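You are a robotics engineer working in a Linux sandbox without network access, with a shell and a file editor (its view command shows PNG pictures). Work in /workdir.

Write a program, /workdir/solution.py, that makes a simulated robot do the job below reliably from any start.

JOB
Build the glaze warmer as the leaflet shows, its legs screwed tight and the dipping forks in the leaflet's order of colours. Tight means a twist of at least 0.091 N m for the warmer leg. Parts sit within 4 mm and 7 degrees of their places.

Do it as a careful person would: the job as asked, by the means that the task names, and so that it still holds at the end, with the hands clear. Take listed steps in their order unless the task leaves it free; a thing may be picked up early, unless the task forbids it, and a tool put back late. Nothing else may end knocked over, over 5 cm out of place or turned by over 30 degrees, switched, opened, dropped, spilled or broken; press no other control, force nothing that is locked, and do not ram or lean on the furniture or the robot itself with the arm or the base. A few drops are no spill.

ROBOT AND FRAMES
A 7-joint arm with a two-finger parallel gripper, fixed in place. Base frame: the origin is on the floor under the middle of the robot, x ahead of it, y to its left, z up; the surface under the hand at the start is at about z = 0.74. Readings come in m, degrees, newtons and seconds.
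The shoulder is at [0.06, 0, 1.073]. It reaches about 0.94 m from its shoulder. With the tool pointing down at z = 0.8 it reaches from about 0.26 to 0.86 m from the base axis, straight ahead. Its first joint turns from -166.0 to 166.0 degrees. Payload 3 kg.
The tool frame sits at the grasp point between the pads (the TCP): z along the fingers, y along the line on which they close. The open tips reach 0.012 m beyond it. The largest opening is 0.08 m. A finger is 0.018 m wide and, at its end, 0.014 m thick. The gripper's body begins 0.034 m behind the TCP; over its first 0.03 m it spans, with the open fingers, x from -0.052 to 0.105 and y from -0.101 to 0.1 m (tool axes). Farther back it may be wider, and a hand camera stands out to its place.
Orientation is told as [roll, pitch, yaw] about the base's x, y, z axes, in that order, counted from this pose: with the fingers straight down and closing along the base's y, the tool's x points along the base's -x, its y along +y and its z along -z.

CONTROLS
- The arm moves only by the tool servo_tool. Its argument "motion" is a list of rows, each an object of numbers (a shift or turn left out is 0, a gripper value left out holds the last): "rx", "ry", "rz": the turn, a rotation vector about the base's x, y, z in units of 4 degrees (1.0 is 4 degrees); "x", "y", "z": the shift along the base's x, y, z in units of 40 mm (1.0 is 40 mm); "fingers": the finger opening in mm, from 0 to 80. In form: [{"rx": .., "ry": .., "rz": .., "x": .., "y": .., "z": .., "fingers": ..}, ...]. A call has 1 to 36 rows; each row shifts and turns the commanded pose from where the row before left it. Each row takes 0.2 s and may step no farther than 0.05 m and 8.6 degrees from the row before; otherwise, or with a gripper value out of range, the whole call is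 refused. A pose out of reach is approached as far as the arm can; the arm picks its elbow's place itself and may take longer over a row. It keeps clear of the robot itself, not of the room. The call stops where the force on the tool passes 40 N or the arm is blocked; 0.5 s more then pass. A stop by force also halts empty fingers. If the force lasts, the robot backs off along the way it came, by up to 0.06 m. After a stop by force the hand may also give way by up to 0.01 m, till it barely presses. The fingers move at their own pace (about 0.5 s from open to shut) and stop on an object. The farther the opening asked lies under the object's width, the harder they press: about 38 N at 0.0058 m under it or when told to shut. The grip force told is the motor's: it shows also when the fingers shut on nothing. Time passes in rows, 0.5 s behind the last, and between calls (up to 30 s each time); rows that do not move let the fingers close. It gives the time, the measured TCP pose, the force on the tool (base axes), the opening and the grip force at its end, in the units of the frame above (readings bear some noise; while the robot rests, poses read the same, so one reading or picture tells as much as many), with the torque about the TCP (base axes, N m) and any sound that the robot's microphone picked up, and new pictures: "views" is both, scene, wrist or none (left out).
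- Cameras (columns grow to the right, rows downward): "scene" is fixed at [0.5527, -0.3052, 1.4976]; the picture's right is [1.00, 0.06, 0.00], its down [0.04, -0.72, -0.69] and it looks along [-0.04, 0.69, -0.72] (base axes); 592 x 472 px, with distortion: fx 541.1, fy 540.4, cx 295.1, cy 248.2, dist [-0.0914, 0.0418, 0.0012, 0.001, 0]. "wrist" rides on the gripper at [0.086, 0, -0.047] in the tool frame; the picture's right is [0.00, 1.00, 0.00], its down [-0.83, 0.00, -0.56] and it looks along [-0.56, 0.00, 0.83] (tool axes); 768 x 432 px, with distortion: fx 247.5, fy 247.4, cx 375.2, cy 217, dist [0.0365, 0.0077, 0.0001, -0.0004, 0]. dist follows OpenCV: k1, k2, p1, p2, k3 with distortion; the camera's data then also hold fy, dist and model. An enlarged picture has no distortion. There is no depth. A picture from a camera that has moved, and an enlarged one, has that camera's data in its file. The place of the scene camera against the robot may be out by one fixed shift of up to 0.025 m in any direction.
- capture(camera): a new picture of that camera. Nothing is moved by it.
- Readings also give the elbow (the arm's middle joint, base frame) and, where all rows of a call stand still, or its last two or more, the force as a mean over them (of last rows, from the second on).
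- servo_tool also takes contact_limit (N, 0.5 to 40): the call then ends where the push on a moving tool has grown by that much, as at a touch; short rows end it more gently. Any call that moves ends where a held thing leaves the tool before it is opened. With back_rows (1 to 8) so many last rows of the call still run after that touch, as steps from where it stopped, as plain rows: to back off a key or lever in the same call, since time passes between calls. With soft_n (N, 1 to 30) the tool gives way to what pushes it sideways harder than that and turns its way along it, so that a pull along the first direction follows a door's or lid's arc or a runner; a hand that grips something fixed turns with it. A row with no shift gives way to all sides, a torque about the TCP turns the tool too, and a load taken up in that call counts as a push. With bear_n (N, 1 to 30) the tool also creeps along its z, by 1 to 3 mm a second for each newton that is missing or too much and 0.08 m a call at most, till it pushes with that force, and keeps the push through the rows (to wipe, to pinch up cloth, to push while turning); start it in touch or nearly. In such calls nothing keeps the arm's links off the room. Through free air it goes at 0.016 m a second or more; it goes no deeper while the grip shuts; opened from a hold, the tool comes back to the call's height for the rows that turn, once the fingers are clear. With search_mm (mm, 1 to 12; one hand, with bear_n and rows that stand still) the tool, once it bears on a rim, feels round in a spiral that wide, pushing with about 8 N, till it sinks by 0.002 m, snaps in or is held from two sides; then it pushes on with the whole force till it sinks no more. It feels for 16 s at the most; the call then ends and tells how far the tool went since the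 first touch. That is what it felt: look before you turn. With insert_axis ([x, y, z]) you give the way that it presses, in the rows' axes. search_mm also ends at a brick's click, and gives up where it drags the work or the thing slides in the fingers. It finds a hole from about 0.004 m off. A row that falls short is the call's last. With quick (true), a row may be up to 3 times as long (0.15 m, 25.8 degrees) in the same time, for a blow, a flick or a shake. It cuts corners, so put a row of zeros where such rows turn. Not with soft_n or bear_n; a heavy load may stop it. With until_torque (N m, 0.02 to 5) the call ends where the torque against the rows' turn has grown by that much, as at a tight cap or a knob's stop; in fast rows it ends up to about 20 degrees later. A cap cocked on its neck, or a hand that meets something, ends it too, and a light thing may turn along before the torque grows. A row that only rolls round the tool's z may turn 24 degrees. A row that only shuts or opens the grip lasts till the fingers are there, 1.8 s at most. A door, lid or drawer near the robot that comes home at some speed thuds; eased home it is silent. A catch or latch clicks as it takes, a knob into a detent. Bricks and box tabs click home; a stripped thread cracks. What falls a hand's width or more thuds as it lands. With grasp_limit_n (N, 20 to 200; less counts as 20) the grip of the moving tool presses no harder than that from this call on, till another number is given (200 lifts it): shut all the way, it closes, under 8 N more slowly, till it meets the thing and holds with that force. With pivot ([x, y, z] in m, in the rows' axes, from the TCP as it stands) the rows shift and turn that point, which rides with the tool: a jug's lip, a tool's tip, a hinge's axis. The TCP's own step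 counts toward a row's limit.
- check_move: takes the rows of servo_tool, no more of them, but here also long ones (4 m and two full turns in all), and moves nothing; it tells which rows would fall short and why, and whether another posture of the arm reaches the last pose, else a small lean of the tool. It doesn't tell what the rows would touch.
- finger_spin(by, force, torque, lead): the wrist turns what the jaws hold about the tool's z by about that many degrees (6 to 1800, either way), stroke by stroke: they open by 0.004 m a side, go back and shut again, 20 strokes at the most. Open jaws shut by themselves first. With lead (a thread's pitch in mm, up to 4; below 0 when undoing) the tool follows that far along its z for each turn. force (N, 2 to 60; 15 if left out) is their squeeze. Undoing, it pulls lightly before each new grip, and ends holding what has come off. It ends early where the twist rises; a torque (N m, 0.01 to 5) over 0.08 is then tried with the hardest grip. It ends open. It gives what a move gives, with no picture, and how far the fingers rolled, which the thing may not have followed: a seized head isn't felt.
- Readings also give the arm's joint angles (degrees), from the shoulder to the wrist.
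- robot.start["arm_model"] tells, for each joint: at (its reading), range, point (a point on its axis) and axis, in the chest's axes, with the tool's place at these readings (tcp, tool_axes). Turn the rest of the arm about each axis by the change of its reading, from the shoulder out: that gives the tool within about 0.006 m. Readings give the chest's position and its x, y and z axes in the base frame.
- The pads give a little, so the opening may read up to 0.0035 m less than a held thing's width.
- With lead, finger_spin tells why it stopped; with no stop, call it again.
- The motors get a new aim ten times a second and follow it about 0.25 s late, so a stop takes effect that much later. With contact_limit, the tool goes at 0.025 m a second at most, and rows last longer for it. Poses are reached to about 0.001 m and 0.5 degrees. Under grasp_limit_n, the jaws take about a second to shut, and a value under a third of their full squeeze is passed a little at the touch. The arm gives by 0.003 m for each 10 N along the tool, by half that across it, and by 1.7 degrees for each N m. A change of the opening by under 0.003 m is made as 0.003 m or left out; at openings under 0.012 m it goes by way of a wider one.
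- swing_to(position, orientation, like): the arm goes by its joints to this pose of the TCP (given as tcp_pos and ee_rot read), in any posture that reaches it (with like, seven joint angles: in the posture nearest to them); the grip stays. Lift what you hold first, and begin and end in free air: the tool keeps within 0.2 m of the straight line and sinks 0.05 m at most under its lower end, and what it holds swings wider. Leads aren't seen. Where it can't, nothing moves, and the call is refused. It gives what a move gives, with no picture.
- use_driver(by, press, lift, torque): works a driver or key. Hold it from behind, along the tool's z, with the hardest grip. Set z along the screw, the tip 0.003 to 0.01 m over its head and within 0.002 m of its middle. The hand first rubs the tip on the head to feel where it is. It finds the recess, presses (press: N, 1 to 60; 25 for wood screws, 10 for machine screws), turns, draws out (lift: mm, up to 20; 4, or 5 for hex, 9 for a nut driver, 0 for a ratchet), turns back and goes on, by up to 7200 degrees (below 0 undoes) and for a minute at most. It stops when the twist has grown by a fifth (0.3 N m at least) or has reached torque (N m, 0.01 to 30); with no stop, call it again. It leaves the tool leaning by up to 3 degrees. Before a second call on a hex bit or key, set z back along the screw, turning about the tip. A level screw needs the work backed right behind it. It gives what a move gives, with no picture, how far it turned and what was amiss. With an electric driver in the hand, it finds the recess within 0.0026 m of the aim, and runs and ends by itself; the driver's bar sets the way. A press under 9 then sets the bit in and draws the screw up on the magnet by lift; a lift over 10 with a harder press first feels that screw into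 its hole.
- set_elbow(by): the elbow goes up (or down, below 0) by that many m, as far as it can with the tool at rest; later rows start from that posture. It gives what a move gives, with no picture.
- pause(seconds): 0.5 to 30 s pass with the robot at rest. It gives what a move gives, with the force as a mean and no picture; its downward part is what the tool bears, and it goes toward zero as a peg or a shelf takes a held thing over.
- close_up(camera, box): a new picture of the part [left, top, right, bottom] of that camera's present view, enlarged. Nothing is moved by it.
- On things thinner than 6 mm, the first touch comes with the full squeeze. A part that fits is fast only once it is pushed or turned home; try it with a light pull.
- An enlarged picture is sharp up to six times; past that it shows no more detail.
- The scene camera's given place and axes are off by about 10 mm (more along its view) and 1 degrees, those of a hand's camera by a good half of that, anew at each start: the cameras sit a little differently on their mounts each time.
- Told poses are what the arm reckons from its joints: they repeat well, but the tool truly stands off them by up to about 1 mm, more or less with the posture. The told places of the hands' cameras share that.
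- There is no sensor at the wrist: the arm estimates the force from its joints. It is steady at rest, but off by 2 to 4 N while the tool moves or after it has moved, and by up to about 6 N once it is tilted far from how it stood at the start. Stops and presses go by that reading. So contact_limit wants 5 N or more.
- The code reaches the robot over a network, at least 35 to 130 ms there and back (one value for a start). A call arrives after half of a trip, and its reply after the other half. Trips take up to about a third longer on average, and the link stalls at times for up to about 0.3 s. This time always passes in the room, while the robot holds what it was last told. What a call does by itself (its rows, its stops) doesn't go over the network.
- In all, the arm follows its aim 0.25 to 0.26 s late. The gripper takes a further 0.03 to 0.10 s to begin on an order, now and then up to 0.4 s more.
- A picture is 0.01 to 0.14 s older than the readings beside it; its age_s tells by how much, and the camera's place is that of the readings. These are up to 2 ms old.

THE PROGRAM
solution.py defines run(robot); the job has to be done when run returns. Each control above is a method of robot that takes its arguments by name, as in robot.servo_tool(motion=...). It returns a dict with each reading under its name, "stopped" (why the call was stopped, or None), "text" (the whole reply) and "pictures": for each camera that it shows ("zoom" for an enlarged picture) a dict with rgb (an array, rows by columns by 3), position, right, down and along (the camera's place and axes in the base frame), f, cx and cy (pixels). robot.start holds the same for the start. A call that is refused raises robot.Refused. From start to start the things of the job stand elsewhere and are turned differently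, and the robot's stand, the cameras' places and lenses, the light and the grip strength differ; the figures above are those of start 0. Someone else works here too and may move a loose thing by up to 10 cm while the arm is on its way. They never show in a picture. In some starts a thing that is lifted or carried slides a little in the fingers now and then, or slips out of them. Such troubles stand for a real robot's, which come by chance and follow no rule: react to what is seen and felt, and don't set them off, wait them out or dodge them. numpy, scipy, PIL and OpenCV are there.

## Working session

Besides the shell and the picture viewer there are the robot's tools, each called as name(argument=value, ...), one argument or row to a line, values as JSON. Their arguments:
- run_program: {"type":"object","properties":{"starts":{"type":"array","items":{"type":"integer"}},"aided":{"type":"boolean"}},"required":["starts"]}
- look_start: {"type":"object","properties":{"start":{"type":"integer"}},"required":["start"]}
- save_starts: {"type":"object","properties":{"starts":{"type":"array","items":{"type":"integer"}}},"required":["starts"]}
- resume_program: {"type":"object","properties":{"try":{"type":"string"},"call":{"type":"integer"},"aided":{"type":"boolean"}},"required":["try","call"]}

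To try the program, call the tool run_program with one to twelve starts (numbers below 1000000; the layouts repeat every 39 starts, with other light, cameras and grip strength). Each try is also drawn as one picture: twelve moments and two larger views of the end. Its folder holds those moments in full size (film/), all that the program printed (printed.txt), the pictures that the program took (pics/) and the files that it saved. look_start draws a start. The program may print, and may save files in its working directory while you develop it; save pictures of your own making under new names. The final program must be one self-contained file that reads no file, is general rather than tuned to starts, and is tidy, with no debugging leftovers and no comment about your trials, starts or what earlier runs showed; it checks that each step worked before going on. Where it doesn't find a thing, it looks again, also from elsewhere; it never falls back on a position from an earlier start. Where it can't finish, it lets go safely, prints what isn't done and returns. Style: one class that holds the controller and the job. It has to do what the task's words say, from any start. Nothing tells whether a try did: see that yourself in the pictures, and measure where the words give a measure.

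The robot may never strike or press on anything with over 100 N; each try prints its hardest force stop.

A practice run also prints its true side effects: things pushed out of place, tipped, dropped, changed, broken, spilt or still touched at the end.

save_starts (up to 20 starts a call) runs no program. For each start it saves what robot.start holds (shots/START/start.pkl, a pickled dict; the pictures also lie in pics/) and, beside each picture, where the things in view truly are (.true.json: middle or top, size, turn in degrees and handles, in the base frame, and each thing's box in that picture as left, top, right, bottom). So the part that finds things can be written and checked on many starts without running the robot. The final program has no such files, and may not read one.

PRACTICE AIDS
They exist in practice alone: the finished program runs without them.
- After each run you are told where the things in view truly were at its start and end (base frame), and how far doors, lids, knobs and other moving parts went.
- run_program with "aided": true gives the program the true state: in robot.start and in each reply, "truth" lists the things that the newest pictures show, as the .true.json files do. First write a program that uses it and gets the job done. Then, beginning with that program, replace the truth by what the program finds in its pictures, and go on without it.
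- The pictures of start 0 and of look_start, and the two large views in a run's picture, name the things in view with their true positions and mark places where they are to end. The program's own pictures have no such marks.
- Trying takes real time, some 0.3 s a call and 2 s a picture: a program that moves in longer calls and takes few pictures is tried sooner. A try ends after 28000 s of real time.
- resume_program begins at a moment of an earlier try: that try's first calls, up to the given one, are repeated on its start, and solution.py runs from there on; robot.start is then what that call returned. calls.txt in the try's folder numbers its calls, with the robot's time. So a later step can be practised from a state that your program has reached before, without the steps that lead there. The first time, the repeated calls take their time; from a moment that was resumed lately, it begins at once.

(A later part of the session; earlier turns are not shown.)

```bash
cd /workdir; sed -n 1,310p dev/p3_move.py
```

```text
    # ---- Moving ----

    def note(self, reply):
        """Takes the readings of a reply, and tells why the call was stopped, if it was."""
        self.reply = reply
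        self.tool = frame(reply["tcp_pos"], tool_axes(*reply["ee_rot"][::-1]))
        self.opening = reply["gripper_width"]
        if self.held:
            self.held.pose = self.tool @ self.grip
        return reply.get("stopped")

    def follow(self, poses, opening=None, **options):
        """Takes the tool through the poses, one to a row, and tells why it stopped early, if it did."""
        rows = [row_between(a, b) for a, b in zip([self.tool] + poses, poses)]
        if opening is not None:
            rows[0]["fingers"] = opening / MM
        for first in range(0, len(rows), 36):
            stopped = self.note(self.robot.servo_tool(motion=rows[first:first + 36], **options))
            if self.held and (self.opening < MM or "left the tool" in (stopped or "")):
                thing, self.held = self.held, None
                self.lose(thing, "slipped out of the fingers")
            if stopped:
                return stopped
        return None

    def move(self, *goals, opening=None):
        """Goes through free air, straight from goal to goal."""
        poses = [self.tool]
        for goal in goals:
            if goal is goals[-1] or np.abs(goal - poses[-1]).max() > 0.002:
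                poses += path(poses[-1], goal)
        stopped = self.follow(poses[1:], opening)
        if stopped:
            raise RuntimeError(f"the arm was stopped: {stopped}")

    def feel_to(self, goal, force, stride):
        """Goes to the goal in short strides, and tells whether a touch ended that."""
        return bool(self.follow(path(self.tool, goal, stride, eased=False), contact_limit=force))

    def set_fingers(self, opening):
        for _ in range(3):
            if not self.note(self.robot.servo_tool(motion=[{"fingers": opening / MM}])):
                break

    def obstacles(self, but=None):
        return np.vstack([np.zeros((0, 3))] + [carry(thing.pose, thing.kind.cloud) for thing in self.things
                                               if thing is not but and thing is not self.held])

    def clearance(self, tool, opening, points, load=False):
        """How far the hand stays from the points that it reaches down to (0.03 m at most).

        With load, the held thing counts too, and so does the height over lower points and the board.
        """
        parts = [(tool, np.vstack([HAND, finger_boxes(opening)]))]
        if slant_of(tool) > 20:
            parts.append((frame(wrist_of(tool), turn(bearing(tool[:3, 3]))), WRIST))
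        if load and self.held:
            parts.append((tool @ self.grip, self.held.kind.bounds))
        lowest = min(carry(pose, corners(boxes))[:, 2].min() for pose, boxes in parts)
        points = points[points[:, 2] > lowest - (0.03 if load else 0.5 * MM)]
        room = min(gap_to(boxes, local(pose, points)) for pose, boxes in parts)
        return min(room, lowest - self.board) if load or lowest < self.board + 0.002 else room

    def route(self, goal, opening=None):
        """The corners of a level way to over the goal that clears all in its path; a load is kept low."""
        points, opening = self.obstacles(), max(self.opening, opening or 0)
        ways, straight = [[self.tool, goal]], path(self.tool, goal, 0.012, eased=False)
        far = max(map(stretch, straight)) > max(ARM_LENGTH - 0.01, stretch(self.tool), stretch(goal)) + MM
        if far or (max(map(slant_of, straight)) > 32 and not all(map(supple, straight[:-1]))):
            ways = [[self.tool, at_ease(self.tool), at_ease(goal), goal]]
        elif self.held:
            side = np.cross(UP, unit(goal[:3, 3] - self.tool[:3, 3]))
            bends = [shifted(straight[int(share * len(straight))], aside * side)
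                     for aside in (0.035, -0.035, 0.07, -0.07, 0.11, -0.11) for share in (0.3, 0.55, 0.8)]
            ways += [[self.tool, bend, goal] for bend in bends
                     if self.on_board(bend[:3, 3]) and stretch(bend) < ARM_LENGTH - 0.02]
        best, least = None, np.inf
        for way in ways:
            level = max(self.tool[2, 3], goal[2, 3])
            detour = 0.15 * sum(apart(a[:3, 3], b[:3, 3]) for a, b in zip(way, way[1:])) + 0.004 * len(way)
            for pose in way[:1] + [pose for a, b in zip(way, way[1:]) for pose in path(a, b, 0.012, eased=False)]:
                while level + detour < least and self.clearance(at_level(pose, level), opening, points, True) < 0.015:
                    level += 0.005
            if level + detour < least:
                best, least = [at_level(pose, level) for pose in way], level + detour
        return best

    def travel(self, goal, opening=None):
        route = self.route(goal, opening)
        if opening is not None and route[0][2, 3] > self.tool[2, 3] + MM:
            self.move(route[0])
        self.move(*route, goal, opening=opening)

    def look_at(self, point, distance, yaw=None, pitch=10):
        """Sets the hand camera on the point, as nearly from the given side as the arm can."""
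        yaw, points = bearing(point) if yaw is None else yaw, self.obstacles()
        for farther, lean, aside in product((0, 0.05, 0.1), range(0, 50, 10), (0, 20, -20)):
            axes = tool_axes(yaw + aside, pitch - lean)
            tool = frame(point - axes @ (CAMERA_PLACE + (distance + farther) * CAMERA_VIEW), axes)
            if reachable(tool) and stretch(tool) < ARM_LENGTH - 0.01 and self.clearance(tool, 0.08, points, True) > 0.02:
                return self.travel(tool, None if self.held else 0.08)
        raise RuntimeError("a place to look at is out of reach")

    # ---- Taking stock ----

    @property
    def middle(self):
        return carry(self.base.pose, MM * np.array([55.0, 0, 0]))

    @property
    def outward(self):
        """The heading across the base, away from the robot."""
        return bearing(self.middle) + wrap(2 * (yaw_of(self.base.pose) + 90 - bearing(self.middle))) / 2

    def on_board(self, place):
        return cv2.pointPolygonTest(self.floor, place[:2].tolist(), True) > 0.025

    def first_views(self):
        yield self.wide
        yield self.view(self.robot.start["pictures"]["scene"], on_hand=False)
        ahead = bearing(self.tool[:3, 3])
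        for aside in (0, 30, -30, 60, -60, 90, -90):
            self.look_at(SHOULDER * [1, 1, 0] + 0.6 * heading(ahead + aside) + WORKTOP * UP, 0.42)
            yield self.capture()

    def find_base(self):
        """Finds the base, and with its help the camera's place on the hand."""
        for view in self.first_views():
            pose = self.spot_base(view, (-0.9, -1), (1, 1), 0.004)
            if pose is None:
                continue
            self.base.pose = pose
            self.look_at(self.middle, 0.33, self.outward, 15)
            pose = self.spot_base(self.capture(), self.middle - 0.3, self.middle + 0.3, 0.002)
            if pose is None:
                continue
            self.base.pose, self.things, views = pose, [self.base], []
            for distance, aside, pitch in ((0.33, 0, 15), (0.28, 0, 30), (0.3, -80, 10), (0.3, 100, 10), (0.22, 0, -5)):
                self.look_at(self.middle, distance, self.outward + aside, pitch)
                views.append(self.close_up(carry(self.base.pose, self.base.kind.points), 0.02))
            if self.calibrate(views):
                return
            self.things, self.mount = [], np.eye(4)
        raise RuntimeError("the base was not found")

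    def read_leaflet(self):
        """Reads the forks' order off the leaflet's plan."""
        for aside, back in ((0, 0), (0.1, 0.04), (-0.1, 0.04), (0.25, 0), (-0.25, 0)):
            place = self.middle + aside * heading(self.outward - 90) - back * heading(self.outward) + 0.24 * UP
            self.travel(frame(place, tool_axes(self.outward, -25)), 0.08)
            view = self.capture()
            red = self.coloured(view.rgb, "red").astype(np.uint8)
            grey = cv2.blur(self.coloured(view.rgb, "grey").astype(np.float32), (51, 51))
            spots = [centre for centre, area in blobs(cv2.morphologyEx(red, cv2.MORPH_OPEN, np.ones((7, 7))), 80)]
            for centre in sorted(spots, key=lambda centre: -grey[int(centre[1]), int(centre[0])])[:4]:
                plan = self.read_plan(self.enlarge(centre - [80, 40], centre + [80, 40]))
                if plan:
                    self.fork_order = plan[0]
                    self.things.append(self.thing("leaflet", plan[1]))
                    return
        raise RuntimeError("the leaflet could not be read")

    def look_round(self):
        """Sets of views: of the place where a part was lost, then of the whole board."""
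        if self.lost_at is not None:
            views = []
            for aside, radius in ((0, 0.13), (70, 0.15), (-60, 0.25)):
                self.look_at(self.lost_at, 0.2 + radius, bearing(self.lost_at) + aside)
                views.append(self.close_up(self.lost_at + radius * circle(12)))
                yield views
        for places, aside in (((-0.28, 0, 0.28), 0), ((0.42, 0.14, -0.14, -0.42), 20), ((-0.35, -0.1, 0.1, 0.35), -30)):
            views = []
            for along in places:
                place = self.middle + along * heading(self.outward - 90) + 0.11 * heading(self.outward)
                self.look_at(place, 0.37, self.outward + aside, 0)
                views.append(self.enlarge((115, 5), (635, 297)))
            yield views

    def missing(self):
        return {name: count - len(self.named(name)) for name, count in PARTS.items() if len(self.named(name)) < count}

    def survey(self):
        """Finds the parts that aren't accounted for."""
        rounds = self.look_round()
        while self.missing():
            views = next(rounds, None)
            if views is None:
                raise RuntimeError("not found: " + ", ".join(self.missing()))
            for name, count in self.missing().items():
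                rod = KINDS[name].slim and self.floor is not None
                poses = self.detect_rod(views, name) if rod else self.detect(views, name, count)
                self.things += [self.thing(name, pose) for pose in poses]

    def note_racks(self):
        """Adds the racks that the parts stand in, and the stretch of board that all of them span."""
        for rack, names in (("leg rack", ["leg"]), ("fork rack", [colour + " fork" for colour in FORK_COLOURS])):
            row = np.array([thing.pose[:3, 3] for name in names for thing in self.named(name)])
            x, y, _ = np.linalg.svd(row - row.mean(0))[2][0]
            pose = frame(row.mean(0), turn(np.degrees(np.arctan2(y, x))))
            self.things.append(self.thing(rack, at_level(pose, self.board)))
        self.things.append(self.thing("plate rest", at_level(self.named("plate")[0].pose, self.board)))
        self.floor = cv2.convexHull(np.float32([point[:2] for thing in self.things if thing.name != "leaflet"
                                                for point in ([thing.pose[:3, 3]] if len(thing.kind.tubes)
                                                              else carry(thing.pose, corners(thing.kind.boxes)))]))

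    def lose(self, thing, how):
        """Strikes a part off the stock, so that it is looked for again, and breaks off the work."""
        self.lost_at = at_level(thing.pose, self.board)[:3, 3]
        self.things = [other for other in self.things if other is not thing]
        raise RuntimeError(f"the {thing.name} {how}")

    def track_base(self):
        """Finds the base again, with all that it bears, within 0.12 m of where it was."""
        mark, span = next((plate for plate in self.named("plate") if plate.seat), self.base), steps(-0.12, 0.12, 0.006)
        for aside in (0, 40, -40):
            self.look_at(self.middle, 0.38, self.outward + aside, 20)
            view, pose = self.close_up(self.middle + 0.2 * circle(12)), mark.pose
            for _ in range(2):
                pose, share = self.settle([view], mark, self.settle([view], mark, pose, 0.008)[0], 0.003)
                if share > 0.7:
                    return self.shift(self.base, at_level(pose, mark.pose[2, 3]) @ np.linalg.inv(mark.pose) @ self.base.pose)
                turned = [mark.pose @ frame([0, 0, 0], turn(angle)) for angle in range(-30, 31, 3)]
                pose = self.best_of([view], mark, mark.pose, [
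                    self.best_of([view], mark, pose, [shifted(pose, [x, y, 0]) for x in span for y in span], 0.003)
                    for pose in turned], 0.003)
        raise RuntimeError("the base was not found again")

    # ---- Choosing a grasp ----

    def effort(self, tool, opening, points):
        """How awkward it is for the arm to come down to the pose; infinite where it can't."""
        room = 0.03 if reachable(tool) and supple(tool) else 0.0
        for higher in (0, 0.012, 0.025, 0.05) if slant_of(tool) > 8 else (0,):
            if room >= 0.002:
                room = min(room, self.clearance(shifted(tool, higher * UP), opening, points))
        if room < 0.002:
            return np.inf
        aside = abs(angles_of(tool)[0] - bearing(tool[:3, 3]))
        return 30 * max(0.0, 1 - room / 0.014) ** 2 + 300 * max(0.0, stretch(tool) - 0.69) + aside / 45 + strain(tool)

    def taking(self, pose, held, points):
        return held.odd + self.effort(pose @ held.reach, jaws(held, 5), points)

    def setting(self, kind, pose, held, points):
        return self.effort(pose @ held.shut, jaws(held, kind.spare), points)

    def plan(self, thing, seats):
        """The hold and the one of the seats that suit both taking the thing and setting it, with the effort."""
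        points, lying, best, least = self.obstacles(but=thing), fallen(thing.kind, thing.pose), None, np.inf
        for holds in seating_holds(thing.kind, lying):
            efforts = [self.taking(thing.pose, held, points) if held.odd < least else np.inf for held in holds]
            for index in np.argsort(efforts)[:1 if thing.kind.round and not lying else None]:
                for seat in seats if efforts[index] < least else ():
                    total = efforts[index] + self.setting(thing.kind, seat, holds[index], points)
                    if total < least:
                        best, least = (holds[index], seat), total
        return best, least

    def plan_detour(self, thing, seats, most):
        """A hold, and an empty place from which the thing is easier to seat; each step takes less effort than most."""
        def easiest(rated, count, more=lambda held: 0):
            bound = min(min(effort + more(held) for effort, held in rated) + 12, most)
            rated = [(effort, held) for effort, held in rated if effort + more(held) < bound]
            return rated[::len(rated) // count + 1]

        kind, points, lying = thing.kind, self.obstacles(but=thing), fallen(thing.kind, thing.pose)
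        first = easiest([(self.taking(thing.pose, held, points), held) for held in moving_holds(kind, lying)], 12,
                        lambda held: strain(resting(kind, UP, 0) @ held.shut))
        then = []
        for holds in seating_holds(kind, kind.slim):
            alike = kind.round and not kind.slim
            efforts = [min(self.setting(kind, seat, held, points) for seat in seats) for held in holds[:1 if alike else None]]
            then += zip(cycle(efforts), holds)
        then = easiest(then, 12, lambda held: held.odd + strain(resting(kind, UP, 0) @ held.reach))
        grid = floor_grid(self.floor[:, 0].min(0), self.floor[:, 0].max(0), 0.018).reshape(-1, 3) + self.board * UP
        ground = np.minimum(points, [np.inf, np.inf, self.board + (0.007 if kind.slim else 0.85 * kind.top)])
        best, least = None, np.inf
        for place in filter(self.on_board, grid[np.argsort(apart(grid, thing.pose[:3, 3]))] if first and then else ()):
            way = 30 * apart(place, thing.pose[:3, 3])
            for pose in (resting(kind, place, yaw) for yaw in range(0, 360, 30)):
                room = gap_to(kind.bounds, local(pose, ground))
                cost = way + 400 * (0.03 - room)
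                if room < 0.01 or cost + min(e for e, _ in first) + min(e for e, _ in then) > least:
                    continue
                second = min(effort + self.taking(pose, held, points) for effort, held in then)
                for effort, held in first if second < most else ():
                    if cost + second + effort < least:
                        effort += self.setting(kind, pose, held, points)
                        if effort < most and cost + second + effort < least:
                            best, least = (held, pose), cost + second + effort
        return best

    # ---- Taking and setting ----

    def locate(self, thing):
        """Measures where a thing under the hand lies, and tells how far that is from where it was noted."""
        kind = thing.kind
        sweep = np.hypot(*kind.cloud[:, :2].T).max() * circle(12) + kind.top * UP
        view = self.close_up(carry(thing.pose, np.vstack([kind.cloud, sweep])))
        pose, share = (self.settle_rod if fallen(thing.kind, thing.pose) else self.settle)([view], thing, thing.pose, 0.008)
        if share < 0.6:
            self.lose(thing, "is not where it was")
        off, thing.pose, thing.home = misfit(kind, pose, thing.pose), pose, pose
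        return off

    def take(self, thing, held, seat):
        """Grips the thing and lifts it to carry it to the seat; False if it lies otherwise than was planned for."""
        kind, planned = thing.kind, thing.pose
        for _ in range(4):
```

```bash
cd /workdir; sed -n 311,610p dev/p3_move.py; cat dev/p4_dev.py
```

```text
            self.travel(at_level(thing.pose @ held.reach, top_of(thing) + 0.04), jaws(held, 5))
            off = self.locate(thing)
            if misfit(kind, thing.pose, planned) > 0.012:
                return False
            if off < 0.005:
                break
        tool = thing.pose @ held.reach
        self.move(at_level(tool, top_of(thing) + 0.022))
        if not self.feel_to(tool, 8, 0.004) and held.raised:
            self.feel_to(shifted(tool, -held.raised * thing.pose[:3, 0]), 6, 0.001)
        if self.tool[2, 3] > tool[2, 3] + 0.003:
            self.things = [other for other in self.things if other.seat or other.kind.slim or other.name not in PARTS]
            self.lose(thing, "could not be reached for something in the way")
        self.set_fingers(0)
        if not max(MM, held.width - 0.004) < self.opening < held.width + 0.004:
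            self.lose(thing, "was missed by the fingers")
        self.held, self.hold, self.grip = thing, held, np.linalg.inv(held.shut)
        self.grip[[0, 2], 3] += local(self.tool, tool[:3, 3])[[0, 2]]
        self.follow(path(self.tool, shifted(self.tool, 0.012 * UP), 0.004))
        self.move(self.route(self.over(seat))[0])
        self.see_grip(self.close_up(self.reach_of_held()))
        if local(thing.pose, self.tool[:3, 3])[2] - held.shut[2, 3] > kind.slack * MM:
            raise RuntimeError(f"the {thing.name} slid too far in the fingers")
        return True

    def over(self, seat):
        """The tool's pose that holds the held thing a little over the mouth of this seat."""
        return shifted(seat @ np.linalg.inv(self.grip), (self.held.kind.entry * MM + 0.016) * UP)

    def reach_of_held(self):
        """Points that span the held thing, also if it has slid."""
        points = carry(self.held.pose, self.held.kind.points)
        return np.vstack([points, points - self.held.kind.slack * MM * UP])

    def see_grip(self, view):
        """Measures how the held thing sits in the fingers, be it slid or tipped."""
        def best(pose, *ranges):
            held = np.linalg.inv(pads) @ pose
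            return self.best_of([view], thing, pose, [
                shifted(pads @ frame([x * MM, y * MM, 0], turn(0, tip)) @ held, -sunk * MM * UP)
                for x, y, sunk, tip in product(*ranges)], 0.5 * MM)

        thing, kind, pads = self.held, self.held.kind, self.tool @ frame(PAD_MIDDLE * UP)
        grooved = kind.slim and not self.hold.raised
        across = [0] if grooved else steps(-2, 2, 1)
        slid = best(thing.pose, across, steps(-3, 3, 0.75), steps(-4, kind.top / MM - kind.tips, 0.8), [0])
        tipped = best(slid, across, [0], steps(-6, 6, 0.8), steps(-15, 15, 1.5))
        fits = []
        for pose, play, doubt in ((thing.pose, 0.3, 0), (slid, 0.3, 0.02), (tipped, 2, 0.12 if grooved else 0.04)):
            spread = (0.7 if grooved else 1.5, 1.0, 1.5, play, play if grooved else 3, 0 if kind.round else 2)
            pose, share = self.refine([view], thing, pose, spread, pads)
            fits.append((share - doubt, pose))
        share, thing.pose = max(fits, key=lambda fit: fit[0])
        self.grip = np.linalg.inv(self.tool) @ thing.pose
        return share

    def see_support(self, view, support, place):
        """Measures where the thing stands that takes a part at this place, if the view shows enough of it."""
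        if self.visible(view, support, support.pose).sum() < 30:
            return support.pose
        pivot, pose = frame(carry(support.pose, place[:3, 3])), support.pose
        spread = (1.5, 1.5, 0.7, 0.2, 0.2, 0 if support.kind.round else 0.5)
        for _ in range(2):
            pose, share = self.refine([view], support, pose, spread, pivot, windows=(2.5, 1.5, 1.0, 0.7, 0.5))
            if share > 0.7:
                self.shift(support, levelled(pose, support.pose[2, 3]))
                return pose
            pose = self.settle([view], support, support.pose, 0.005)[0]
        raise RuntimeError(f"the {support.name} is not where it was")

    def shift(self, thing, pose):
        """Notes a thing's new pose, and that of all that sits on it."""
        change, thing.pose = pose @ np.linalg.inv(thing.pose), pose
        for other in self.things:
            if other.seat and other.seat[0] is thing:
                self.shift(other, change @ other.pose)

    def line_up(self, support, place):
        """Brings the held thing over its seat, and gives the tool's pose that seats it."""
        thing, seat = self.held, support.pose @ place
        self.travel(self.over(seat))
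        for _ in range(4):
            mouth = seat[:3, 3] + thing.kind.entry * MM * UP + 0.03 * circle(8)
            view = self.close_up(np.vstack([self.reach_of_held(), mouth]))
            self.see_grip(view)
            seat = self.see_support(view, support, place) @ place
            goal = self.over(frame(seat[:3, 3], (support.pose @ place)[:3, :3]))
            if thing.kind.slim and slant_of(goal) < 1.5:
                plumb = frame(goal[:3, 3], tool_axes(angles_of(goal)[0]))
                goal = shifted(plumb, ((goal - plumb) @ self.grip)[:3, 3])
            askew = np.linalg.norm(angles_of(goal) - angles_of(self.tool))
            if askew < 0.8 and apart(goal[:3, 3], self.tool[:3, 3]) < 0.002:
                break
            self.move(goal)
        return shifted(self.tool, seat[:3, 3] - thing.pose[:3, 3])

    def let_go(self, thing):
        self.held = None
        self.set_fingers(jaws(self.hold, thing.kind.spare))
        self.move(at_level(self.tool, top_of(thing) + 0.04))

    def set_down(self, pose):
        thing = self.held
        if fallen(thing.kind, pose):
            self.feel_to(shifted(self.line_up(self.ground, pose), -0.002 * UP), 6, 0.003)
        else:
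            self.insert(self.ground, pose)
        thing.pose = pose
        self.let_go(thing)

    def free_hand(self):
        """Puts back what is held, else lowers it till it rests, and draws the hand back."""
        try:
            if self.held:
                self.set_down(self.held.home)
        except (RuntimeError, self.robot.Refused):
            if self.held:
                self.feel_to(shifted(self.tool, (self.board - self.held.pose[2, 3]) * UP), 6, 0.004)
        self.held = None
        self.set_fingers(min(0.08, self.opening + 0.008))
        self.move(at_level(self.tool, max(self.tool[2, 3], self.board + 0.2)))

    def insert(self, support, place):
        """Lowers the held thing into its seat."""
        thing, entry = self.held, self.held.kind.entry * MM
        for _ in range(4):
            goal = self.line_up(support, place)
            level = (goal @ self.grip)[2, 3] + min(0.002, entry / 2)
            if not self.feel_to(shifted(goal, (entry + 0.003) * UP), 7, 0.004):
                self.feel_to(shifted(goal, -0.002 * UP), 7, 0.0015)
            if thing.pose[2, 3] > level:
                self.follow([self.tool] * 2, bear_n=8, search_mm=3, insert_axis=[0, 0, -1])
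            if self.hold.raised:
                self.see_grip(self.close_up(carry(thing.pose, thing.kind.points)))
            if thing.pose[2, 3] < level:
                return
        raise RuntimeError(f"the {thing.name} did not go into its seat")

    def free_sweep(self, leg, seat):
        """The tool's pose from which to turn a leg at this seat, and the angle of a stroke."""
        place = carry(seat, grasps(leg.kind)[0].shut[:3, 3])
        yaws, points = bearing(place) + np.arange(-70, 171, 10), self.obstacles(but=leg)
        free = [self.clearance(frame(place, tool_axes(yaw)), 0.026, points) > 0.004 for yaw in yaws]
        sweeps = [(yaws[last], 10 * (last - first)) for last in range(len(yaws))
                  for first in range(max(0, last - 15), last) if all(free[first:last + 1])]
        if not sweeps:
            raise RuntimeError("there is no room to turn the leg")
        start, stroke = max(sweeps, key=lambda sweep: (sweep[1], -abs(sweep[0] - angles_of(self.tool)[0])))
        return frame(place, tool_axes(start)), stroke

    def screw_tight(self, leg):
        """Turns a leg that stands in its hole, stroke by stroke, till it is tight."""
        start, stroke = self.free_sweep(leg, leg.pose)
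        if np.linalg.norm(start[:3, 3] - self.tool[:3, 3]) > 0.006 or slant_of(self.tool) > 1.5:
            self.set_fingers(0.026)
            self.travel(shifted(start, 0.055 * UP))
            self.locate(leg)
            start, stroke = self.free_sweep(leg, leg.pose)
            self.move(shifted(start, 0.045 * UP))
            if self.feel_to(start, 8, 0.004):
                raise RuntimeError("the fingers met something on their way to the leg")
        for turned in range(0, 360 * (THREAD_TURNS + 2), stroke):
            torque = TIGHT * (1.5 if turned < 360 * (THREAD_TURNS + 1) else 1.15)
            stopped = self.note(self.robot.finger_spin(by=stroke, force=15, torque=torque, lead=THREAD_PITCH))
            if stopped:
                leg.tight = "torque" in stopped
                break
            self.move(frame(self.tool[:3, 3], start[:3, :3]))
        self.let_go(leg)
        if not leg.tight:
            leg.seat = None
            raise RuntimeError("the leg did not come tight")
        leg.pose = leg.seat[0].pose @ leg.seat[1]

    # ---- The job ----

    def put_in(self, thing, support, place):
        """Sets a loose part at that place of the support, or first where it is to be had; False if neither can be."""
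        loosed = support.pose @ shifted(place, thing.kind.drop * MM * UP)
        seats = all_turns(loosed) if thing.kind.round else [loosed]
        plan, effort = self.plan(thing, seats)
        movable = fallen(thing.kind, thing.pose) or not thing.kind.slim
        detour = effort > 35 and movable and self.plan_detour(thing, seats, effort - 12)
        if detour and self.take(thing, *detour):
            self.set_down(detour[1])
        if detour or not plan:
            return bool(detour)
        held, seat = plan
        if thing.name == "leg" and not fallen(thing.kind, thing.pose):
            start, _ = self.free_sweep(thing, loosed)
            seat = frame(loosed[:3, 3], (start @ np.linalg.inv(held.shut))[:3, :3])
        if self.take(thing, held, seat):
            self.insert(support, np.linalg.inv(support.pose) @ seat)
            self.held, thing.pose, thing.seat = None, support.pose @ place, (support, place)
            if thing.name == "leg":
                thing.pose = shifted(thing.pose, thing.kind.drop * MM * UP)
            else:
                self.let_go(thing)
        return True

    def advance(self, name, support, place):
        """Does the next thing toward seating a part of that name, and tells whether it is seen to sit there."""
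        self.survey()
        for thing in self.named(name):
            if thing.seat and thing.seat[1] is place:
                if name == "leg" and not thing.tight:
                    self.screw_tight(thing)
                self.confirm(thing)
                return True
        loose = sorted((thing for thing in self.named(name) if not thing.seat),
                       key=lambda thing: (not fallen(thing.kind, thing.pose), apart(thing.pose[:3, 3], self.middle)))
        if not any(self.put_in(thing, support, place) for thing in loose):
            raise RuntimeError(f"the {name} can't be reached")
        return False

    def fit(self, name, support, place):
        """Works till a part of that name is seen to sit at that place of the support."""
        troubles, upset = 0, False
        for _ in range(20):
            try:
                if upset:
                    self.free_hand()
                    self.track_base()
                    upset = False
                if self.advance(name, support, place):
                    return
            except (RuntimeError, self.robot.Refused) as trouble:
                troubles, upset = troubles + 1, True
                if troubles > 6:
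                    raise
                print(f"Trying again, as {trouble}.")
        raise RuntimeError(f"the {name} is not in its place")

    def confirm(self, thing):
        """Checks that the part sits in its seat, from more sides if the first view leaves a doubt."""
        kind, seen = thing.kind, None
        for aside in (None, 0, 70, -70):
            if aside is not None:
                self.look_at(thing.pose[:3, 3], 0.16 + kind.top, self.outward + aside)
            view = self.close_up(carry(thing.pose, kind.cloud))
            for pose in (thing.pose, None):
                pose = self.settle([view], thing, thing.pose, 0.01)[0] if pose is None else pose
                pose, share = self.refine([view], thing, pose, (2, 2, 1, 2, 2, 0 if kind.round else 3),
                                          windows=(3, 2, 1.2, 0.7, 0.5))
                if share > 0.65:
                    if misfit(kind, pose, thing.pose) < 0.004:
                        return
                    seen = pose
        if thing.tight:
            raise RuntimeError("the leg does not stand true")
        if seen is None:
            self.lose(thing, "is not seen in its seat")
        thing.pose, thing.seat = seen, None
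        raise RuntimeError(f"the {thing.name} sits askew")

    def steps(self):
        """The leaflet's steps: each part, what takes it, and its place on that."""
        rack = local(self.base.pose, self.named("leg rack")[0].pose[:3, 3])[:2] / MM
        steps = [("leg", "base", x, y, -6) for x, y in sorted(LEG_HOLES, key=lambda hole: -apart(hole, rack))]
        steps += [("holder", "base", 0, 0, -RECESS), ("tealight", "holder", 0, 0, HOLDER_FLOOR),
                  ("screen", "holder", 0, 0, RECESS), ("plate", "base", 0, 0, PLATE_TOP)]
        steps += [("cup", "base", x, y, -RECESS) for x, y in CUP_HOLES]
        steps += [("pot", "plate", 0, 0, -14), ("lid", "pot", 0, 0, 44)]
        steps += [(colour + " fork", "plate", x, y, -55) for colour, (x, y) in zip(self.fork_order, FORK_HOLES)]
        return [(name, support, frame(MM * np.array(place, float))) for name, support, *place in steps]

    def build(self):
        left = ["all of the job"]
        try:
            self.find_base()
            self.read_leaflet()
            self.survey()
            self.note_racks()
            steps = self.steps()
            for index, (name, support, place) in enumerate(steps):
                left = [step[0] for step in steps[index:]]
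                self.fit(name, self.named(support)[0], place)
            left = ["the last check"]
            self.look_at(self.middle + 0.08 * UP, 0.24, self.outward + 90)
            for name, support, place in steps:
                if name not in ("leg", "holder", "tealight", "screen"):
                    self.fit(name, self.named(support)[0], place)
            print("The glaze warmer is built.")
        except (RuntimeError, self.robot.Refused) as trouble:
            print(f"Stopped, as {trouble}. Not done: {', '.join(left)}.")
        try:
            self.free_hand()
        except (RuntimeError, self.robot.Refused) as trouble:
            print(f"The hand could not be drawn back, as {trouble}.")



def run(robot):
    GlazeWarmer(robot).build()


# ==== development hooks ====
import time as _time, os as _os, pickle as _pickle, traceback as _tb
np.set_printoptions(suppress=True, precision=2, linewidth=200)
_T0 = _time.time()
_out = print
def print(*a):
    with open('log.txt', 'a') as f: _out(*a, file=f)
def _p(pose): return f"{np.round(pose[:3,3]*1000,1)} yaw {yaw_of(pose):.1f} lean {lean_of(pose):.1f}"
class _Spy:
    def __init__(s, robot): s.r = robot; s.start = robot.start; s.Refused = robot.Refused; s.n = 0; s.pics = 0
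    def __getattr__(s, name):
        f = getattr(s.r, name)
        def call(**kw):
            r = f(**kw); s.n += 1; s.pics += name in ('capture', 'close_up')
            k = {a: b for a, b in kw.items() if a != 'motion'}
            if 'tcp_pos' in r:
                print(f"   #{s.n} t{r['clock']:.0f} {name} {len(kw.get('motion', []))} {k} -> {np.array(r['tcp_pos'])*1000} {r['ee_rot']} F{r['force']} T{r['torque']} w{r['gripper_width']*1000:.1f}" + (f" J{np.round(r['joint angles']).astype(int)}" if np.hypot(*r['ee_rot'][:2]) > 20 else '') + (f" STOP {r['stopped']}" if r['stopped'] else ''))
                if name != 'servo_tool' or 'search_mm' in kw or 'sound' in r['text'].lower() or 'out of reach' in r['text']:
                    print('      TEXT', ' | '.join(l for l in r['text'].splitlines() if not l.startswith(('clock','tcp_pos','ee_rot','force:','torque:','gripper_w','finger_force','joint','elbow','chest','truth'))))
            else: print(f"   #{s.n} {name} {k}")
            return r
        return call
def _hook(name, before=None, after=None):
    f = getattr(GlazeWarmer, name)
    def g(self, *a, **k):
        if before:
            t = before(self, *a, **k)
            if t: print(t)
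        r = f(self, *a, **k)
        if after: print(after(self, r, *a, **k))
        return r
    setattr(GlazeWarmer, name, g)
def _draw(self, view, pairs, tag):
    im = view.rgb[..., ::-1].copy()
    for thing, pose in pairs:
        pts = outline(thing.kind, pose, view.pose[:3, 3])[0][self.visible(view, thing, pose)]
        for u in project(view, pts): cv2.circle(im, (int(u[0]*16), int(u[1]*16)), 16, (0, 255, 0), -1, cv2.LINE_AA, 4)
    cv2.imwrite(f"o{self.robot.n:03d}_{tag}.jpg", im)
_SN = []
def _snap(s, tag, thing):
    ix = lambda t: next((i for i, o in enumerate(s.things) if o is t), None)
    _SN.append(dict(tag=tag, call=s.robot.n, pic=s.robot.pics, mount=s.mount, slate=s.slate, tool=s.tool, opening=s.opening, thing=ix(thing), held=ix(s.held), grip=s.grip, hold=s.hold,
                    things=[(t.name, t.pose.copy(), t.seat and (ix(t.seat[0]), t.seat[1])) for t in s.things], floor=getattr(s, 'floor', None)))
    _pickle.dump(_SN, open('snaps.pkl', 'wb'))
def _sup(s, r, view, support, place):
    _draw(s, view, [(s.held, s.held.pose), (support, r)], s.held.name.replace(' ', '_'))
    return f"  support {support.name} n {s.visible(view, support, r).sum()} share {s.refine([view], support, r, (.1,.1,.1,0,0,0), windows=(.5,))[1]:.2f} shift {(carry(r, place[:3,3])-carry(s._old, place[:3,3]))*1000} dyaw {wrap(yaw_of(r)-yaw_of(s._old)):.2f}; held-seat {(s.held.pose[:3,3]-carry(r, place[:3,3]))*1000} lean {lean_of(s.held.pose):.2f}"
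_EV = []
def _ev(s, t):
    _EV.append(f"#{s.robot.n} {t}"); return '!!' + t
_hook('calibrate', after=lambda s, r, v: f"CAL {r} mount {s.mount[:3,3]*1000} {Rotation.from_matrix(s.mount[:3,:3]).as_rotvec(degrees=True)} base {_p(s.base.pose)} slate {s.slate}")
_hook('read_leaflet', after=lambda s, r: f"ORDER {s.fork_order} {_p(s.named('leaflet')[0].pose)}")
_hook('note_racks', after=lambda s, r: 'SURVEY ' + '; '.join(f"{t.name} {np.round(t.pose[:2,3]*1000)}" for t in s.things))
_hook('detect', before=lambda s, v, n, c: s.floor is not None and (_snap(s, 'detect', None) or ''), after=lambda s, r, v, n, c: f"  detect {n} {[_p(p) for p in r]}")
_hook('detect_rod', before=lambda s, v, n: _snap(s, 'detect', None) or '', after=lambda s, r, v, n: f"  detect_rod {n} {[_p(p) for p in r]}")
_hook('settle_rod', after=lambda s, r, v, t, p, w: f"  settle_rod {len(v)} share {r[1]:.2f} misfit {misfit(t.kind, r[0], p)*1000:.1f} {_p(r[0])}")
_hook('fit', before=lambda s, n, *a: f"FIT {n} real {_time.time()-_T0:.0f}s")
def _pl(t, r): return f"pick {angles_of(t.pose@r[0].reach)} put {angles_of(r[1]@r[0].shut)} at z {r[0].shut[2,3]*1000:.0f} odd {r[0].odd} w {r[0].width*1000:.0f}" if r else 'None'
_hook('plan', after=lambda s, r, t, seat: f"  plan {t.name} {r[1]:.0f} " + _pl(t, r[0]))
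_hook('take', before=lambda s, t, g, seat: f"  take {t.name} at {_p(t.pose)}", after=lambda s, r, t, g, seat: f"  took {r}")
_hook('lose', before=lambda s, t, how: _ev(s, f"{t.name} {how} (lift {(t.pose[2,3]-t.home[2,3])*1000:.0f} way {apart(t.pose[:3,3],t.home[:3,3])*1000:.0f})"))
_hook('plan_detour', before=lambda s, t, x, m: _snap(s, 'relay', t) or '', after=lambda s, r, t, x, m: (_ev(s, f"detour {t.name}") if r else ' no detour') + f" from {_p(t.pose)} to {r and _p(r[1])} " + _pl(t, r))
_hook('track_base', before=lambda s: f"!!track_base from {_p(s.base.pose)}", after=lambda s, r: f"!!base {_p(s.base.pose)}")
def _g0(s, v): _snap(s, 'grip', s.held); s._g = s.grip.copy(); return ''
def _g1(s, r, v):
    d = (s.grip[:3,3] - s._g[:3,3]) * 1000; a = np.degrees(Rotation.from_matrix(s.grip[:3,:3] @ s._g[:3,:3].T).as_rotvec()); t = s.held
    if np.abs(d).max() > 3.2 or r < 0.7 or np.abs(a).max() > 2.5:
        _draw(s, v, [(t, t.pose)], 'slid'); print(_ev(s, f"{t.name} slid {np.round(d)} {np.round(a)} sh{r:.2f} lift {(t.pose[2,3]-t.home[2,3])*1000:.0f} way {apart(t.pose[:3,3],t.home[:3,3])*1000:.0f}"))
    return f"  grip share {r:.2f} {s.grip[:3,3]*1000} axis {np.degrees(s.grip[:2,2])}"
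_hook('see_grip', before=_g0, after=_g1)
_hook('see_support', before=lambda s, v, sup, pl: setattr(s, '_old', sup.pose) or '', after=_sup)
_hook('line_up', after=lambda s, r, *a: f"  goal {r[:3,3]*1000}")
_refine = GlazeWarmer.refine
def _r(s, views, t, pose, spread, pivot=None, windows=(1.5, 1.0, 0.7, 0.5)):
    r = _refine(s, views, t, pose, spread, pivot, windows)
    if spread[:5] == (2, 2, 1, 2, 2):
        _snap(s, 'confirm', t); print(f"  CONFIRM {t.name} share {r[1]:.2f} off {(r[0][:3,3]-t.pose[:3,3])*1000} lean {lean_of(r[0]):.1f} dyaw {wrap(yaw_of(r[0])-yaw_of(t.pose)):.1f} misfit {misfit(t.kind, r[0], t.pose)*1000:.1f}")
        if r[1] <= .65 or misfit(t.kind, r[0], t.pose) >= .004: _draw(s, views[0], [(t, r[0])], 'doubt'); _ev(s, f"doubt {t.name} {r[1]:.2f} {misfit(t.kind, r[0], t.pose)*1000:.0f}")
    return r
GlazeWarmer.refine = _r
_settle = GlazeWarmer.settle
def _s(self, views, thing, pose, within, depths=(0,)):
    if any(thing is t for t in self.things) and thing.name != 'base': _snap(self, 'settle', thing)
    r = _settle(self, views, thing, pose, within, depths)
    if any(thing is t for t in self.things) and thing.name != 'base': print(f"  settle {thing.name} share {r[1]:.2f} shift {(r[0][:3,3]-pose[:3,3])*1000}")
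    return r
GlazeWarmer.settle = _s
_follow = GlazeWarmer.follow
def _f(s, poses, opening=None, **o):
    if 'search_mm' in o: _ev(s, 'search ' + s.held.name)
    return _follow(s, poses, opening, **o)
GlazeWarmer.follow = _f
_log = print
def print(*a):
    _log(*a)
    if str(a[0]).startswith(('Trying', 'Stopped', 'The hand')) and not (_EV and a[0][21:40] in _EV[-1]) and 'DROP' not in a[0]: _EV.append(a[0].replace('Trying again, as the', '>'))
_run = run
def run(robot):
    try: _run(_Spy(robot))
    except Exception as e: print(_tb.format_exc()[-1500:]); _out('EXC', repr(e))
    robot.capture(camera='wrist'); robot.capture(camera='scene')
    print(f"END real {_time.time()-_T0:.0f}s"); _out(' | '.join(_EV)[:900]); print('EVENTS', ' | '.join(_EV))
```

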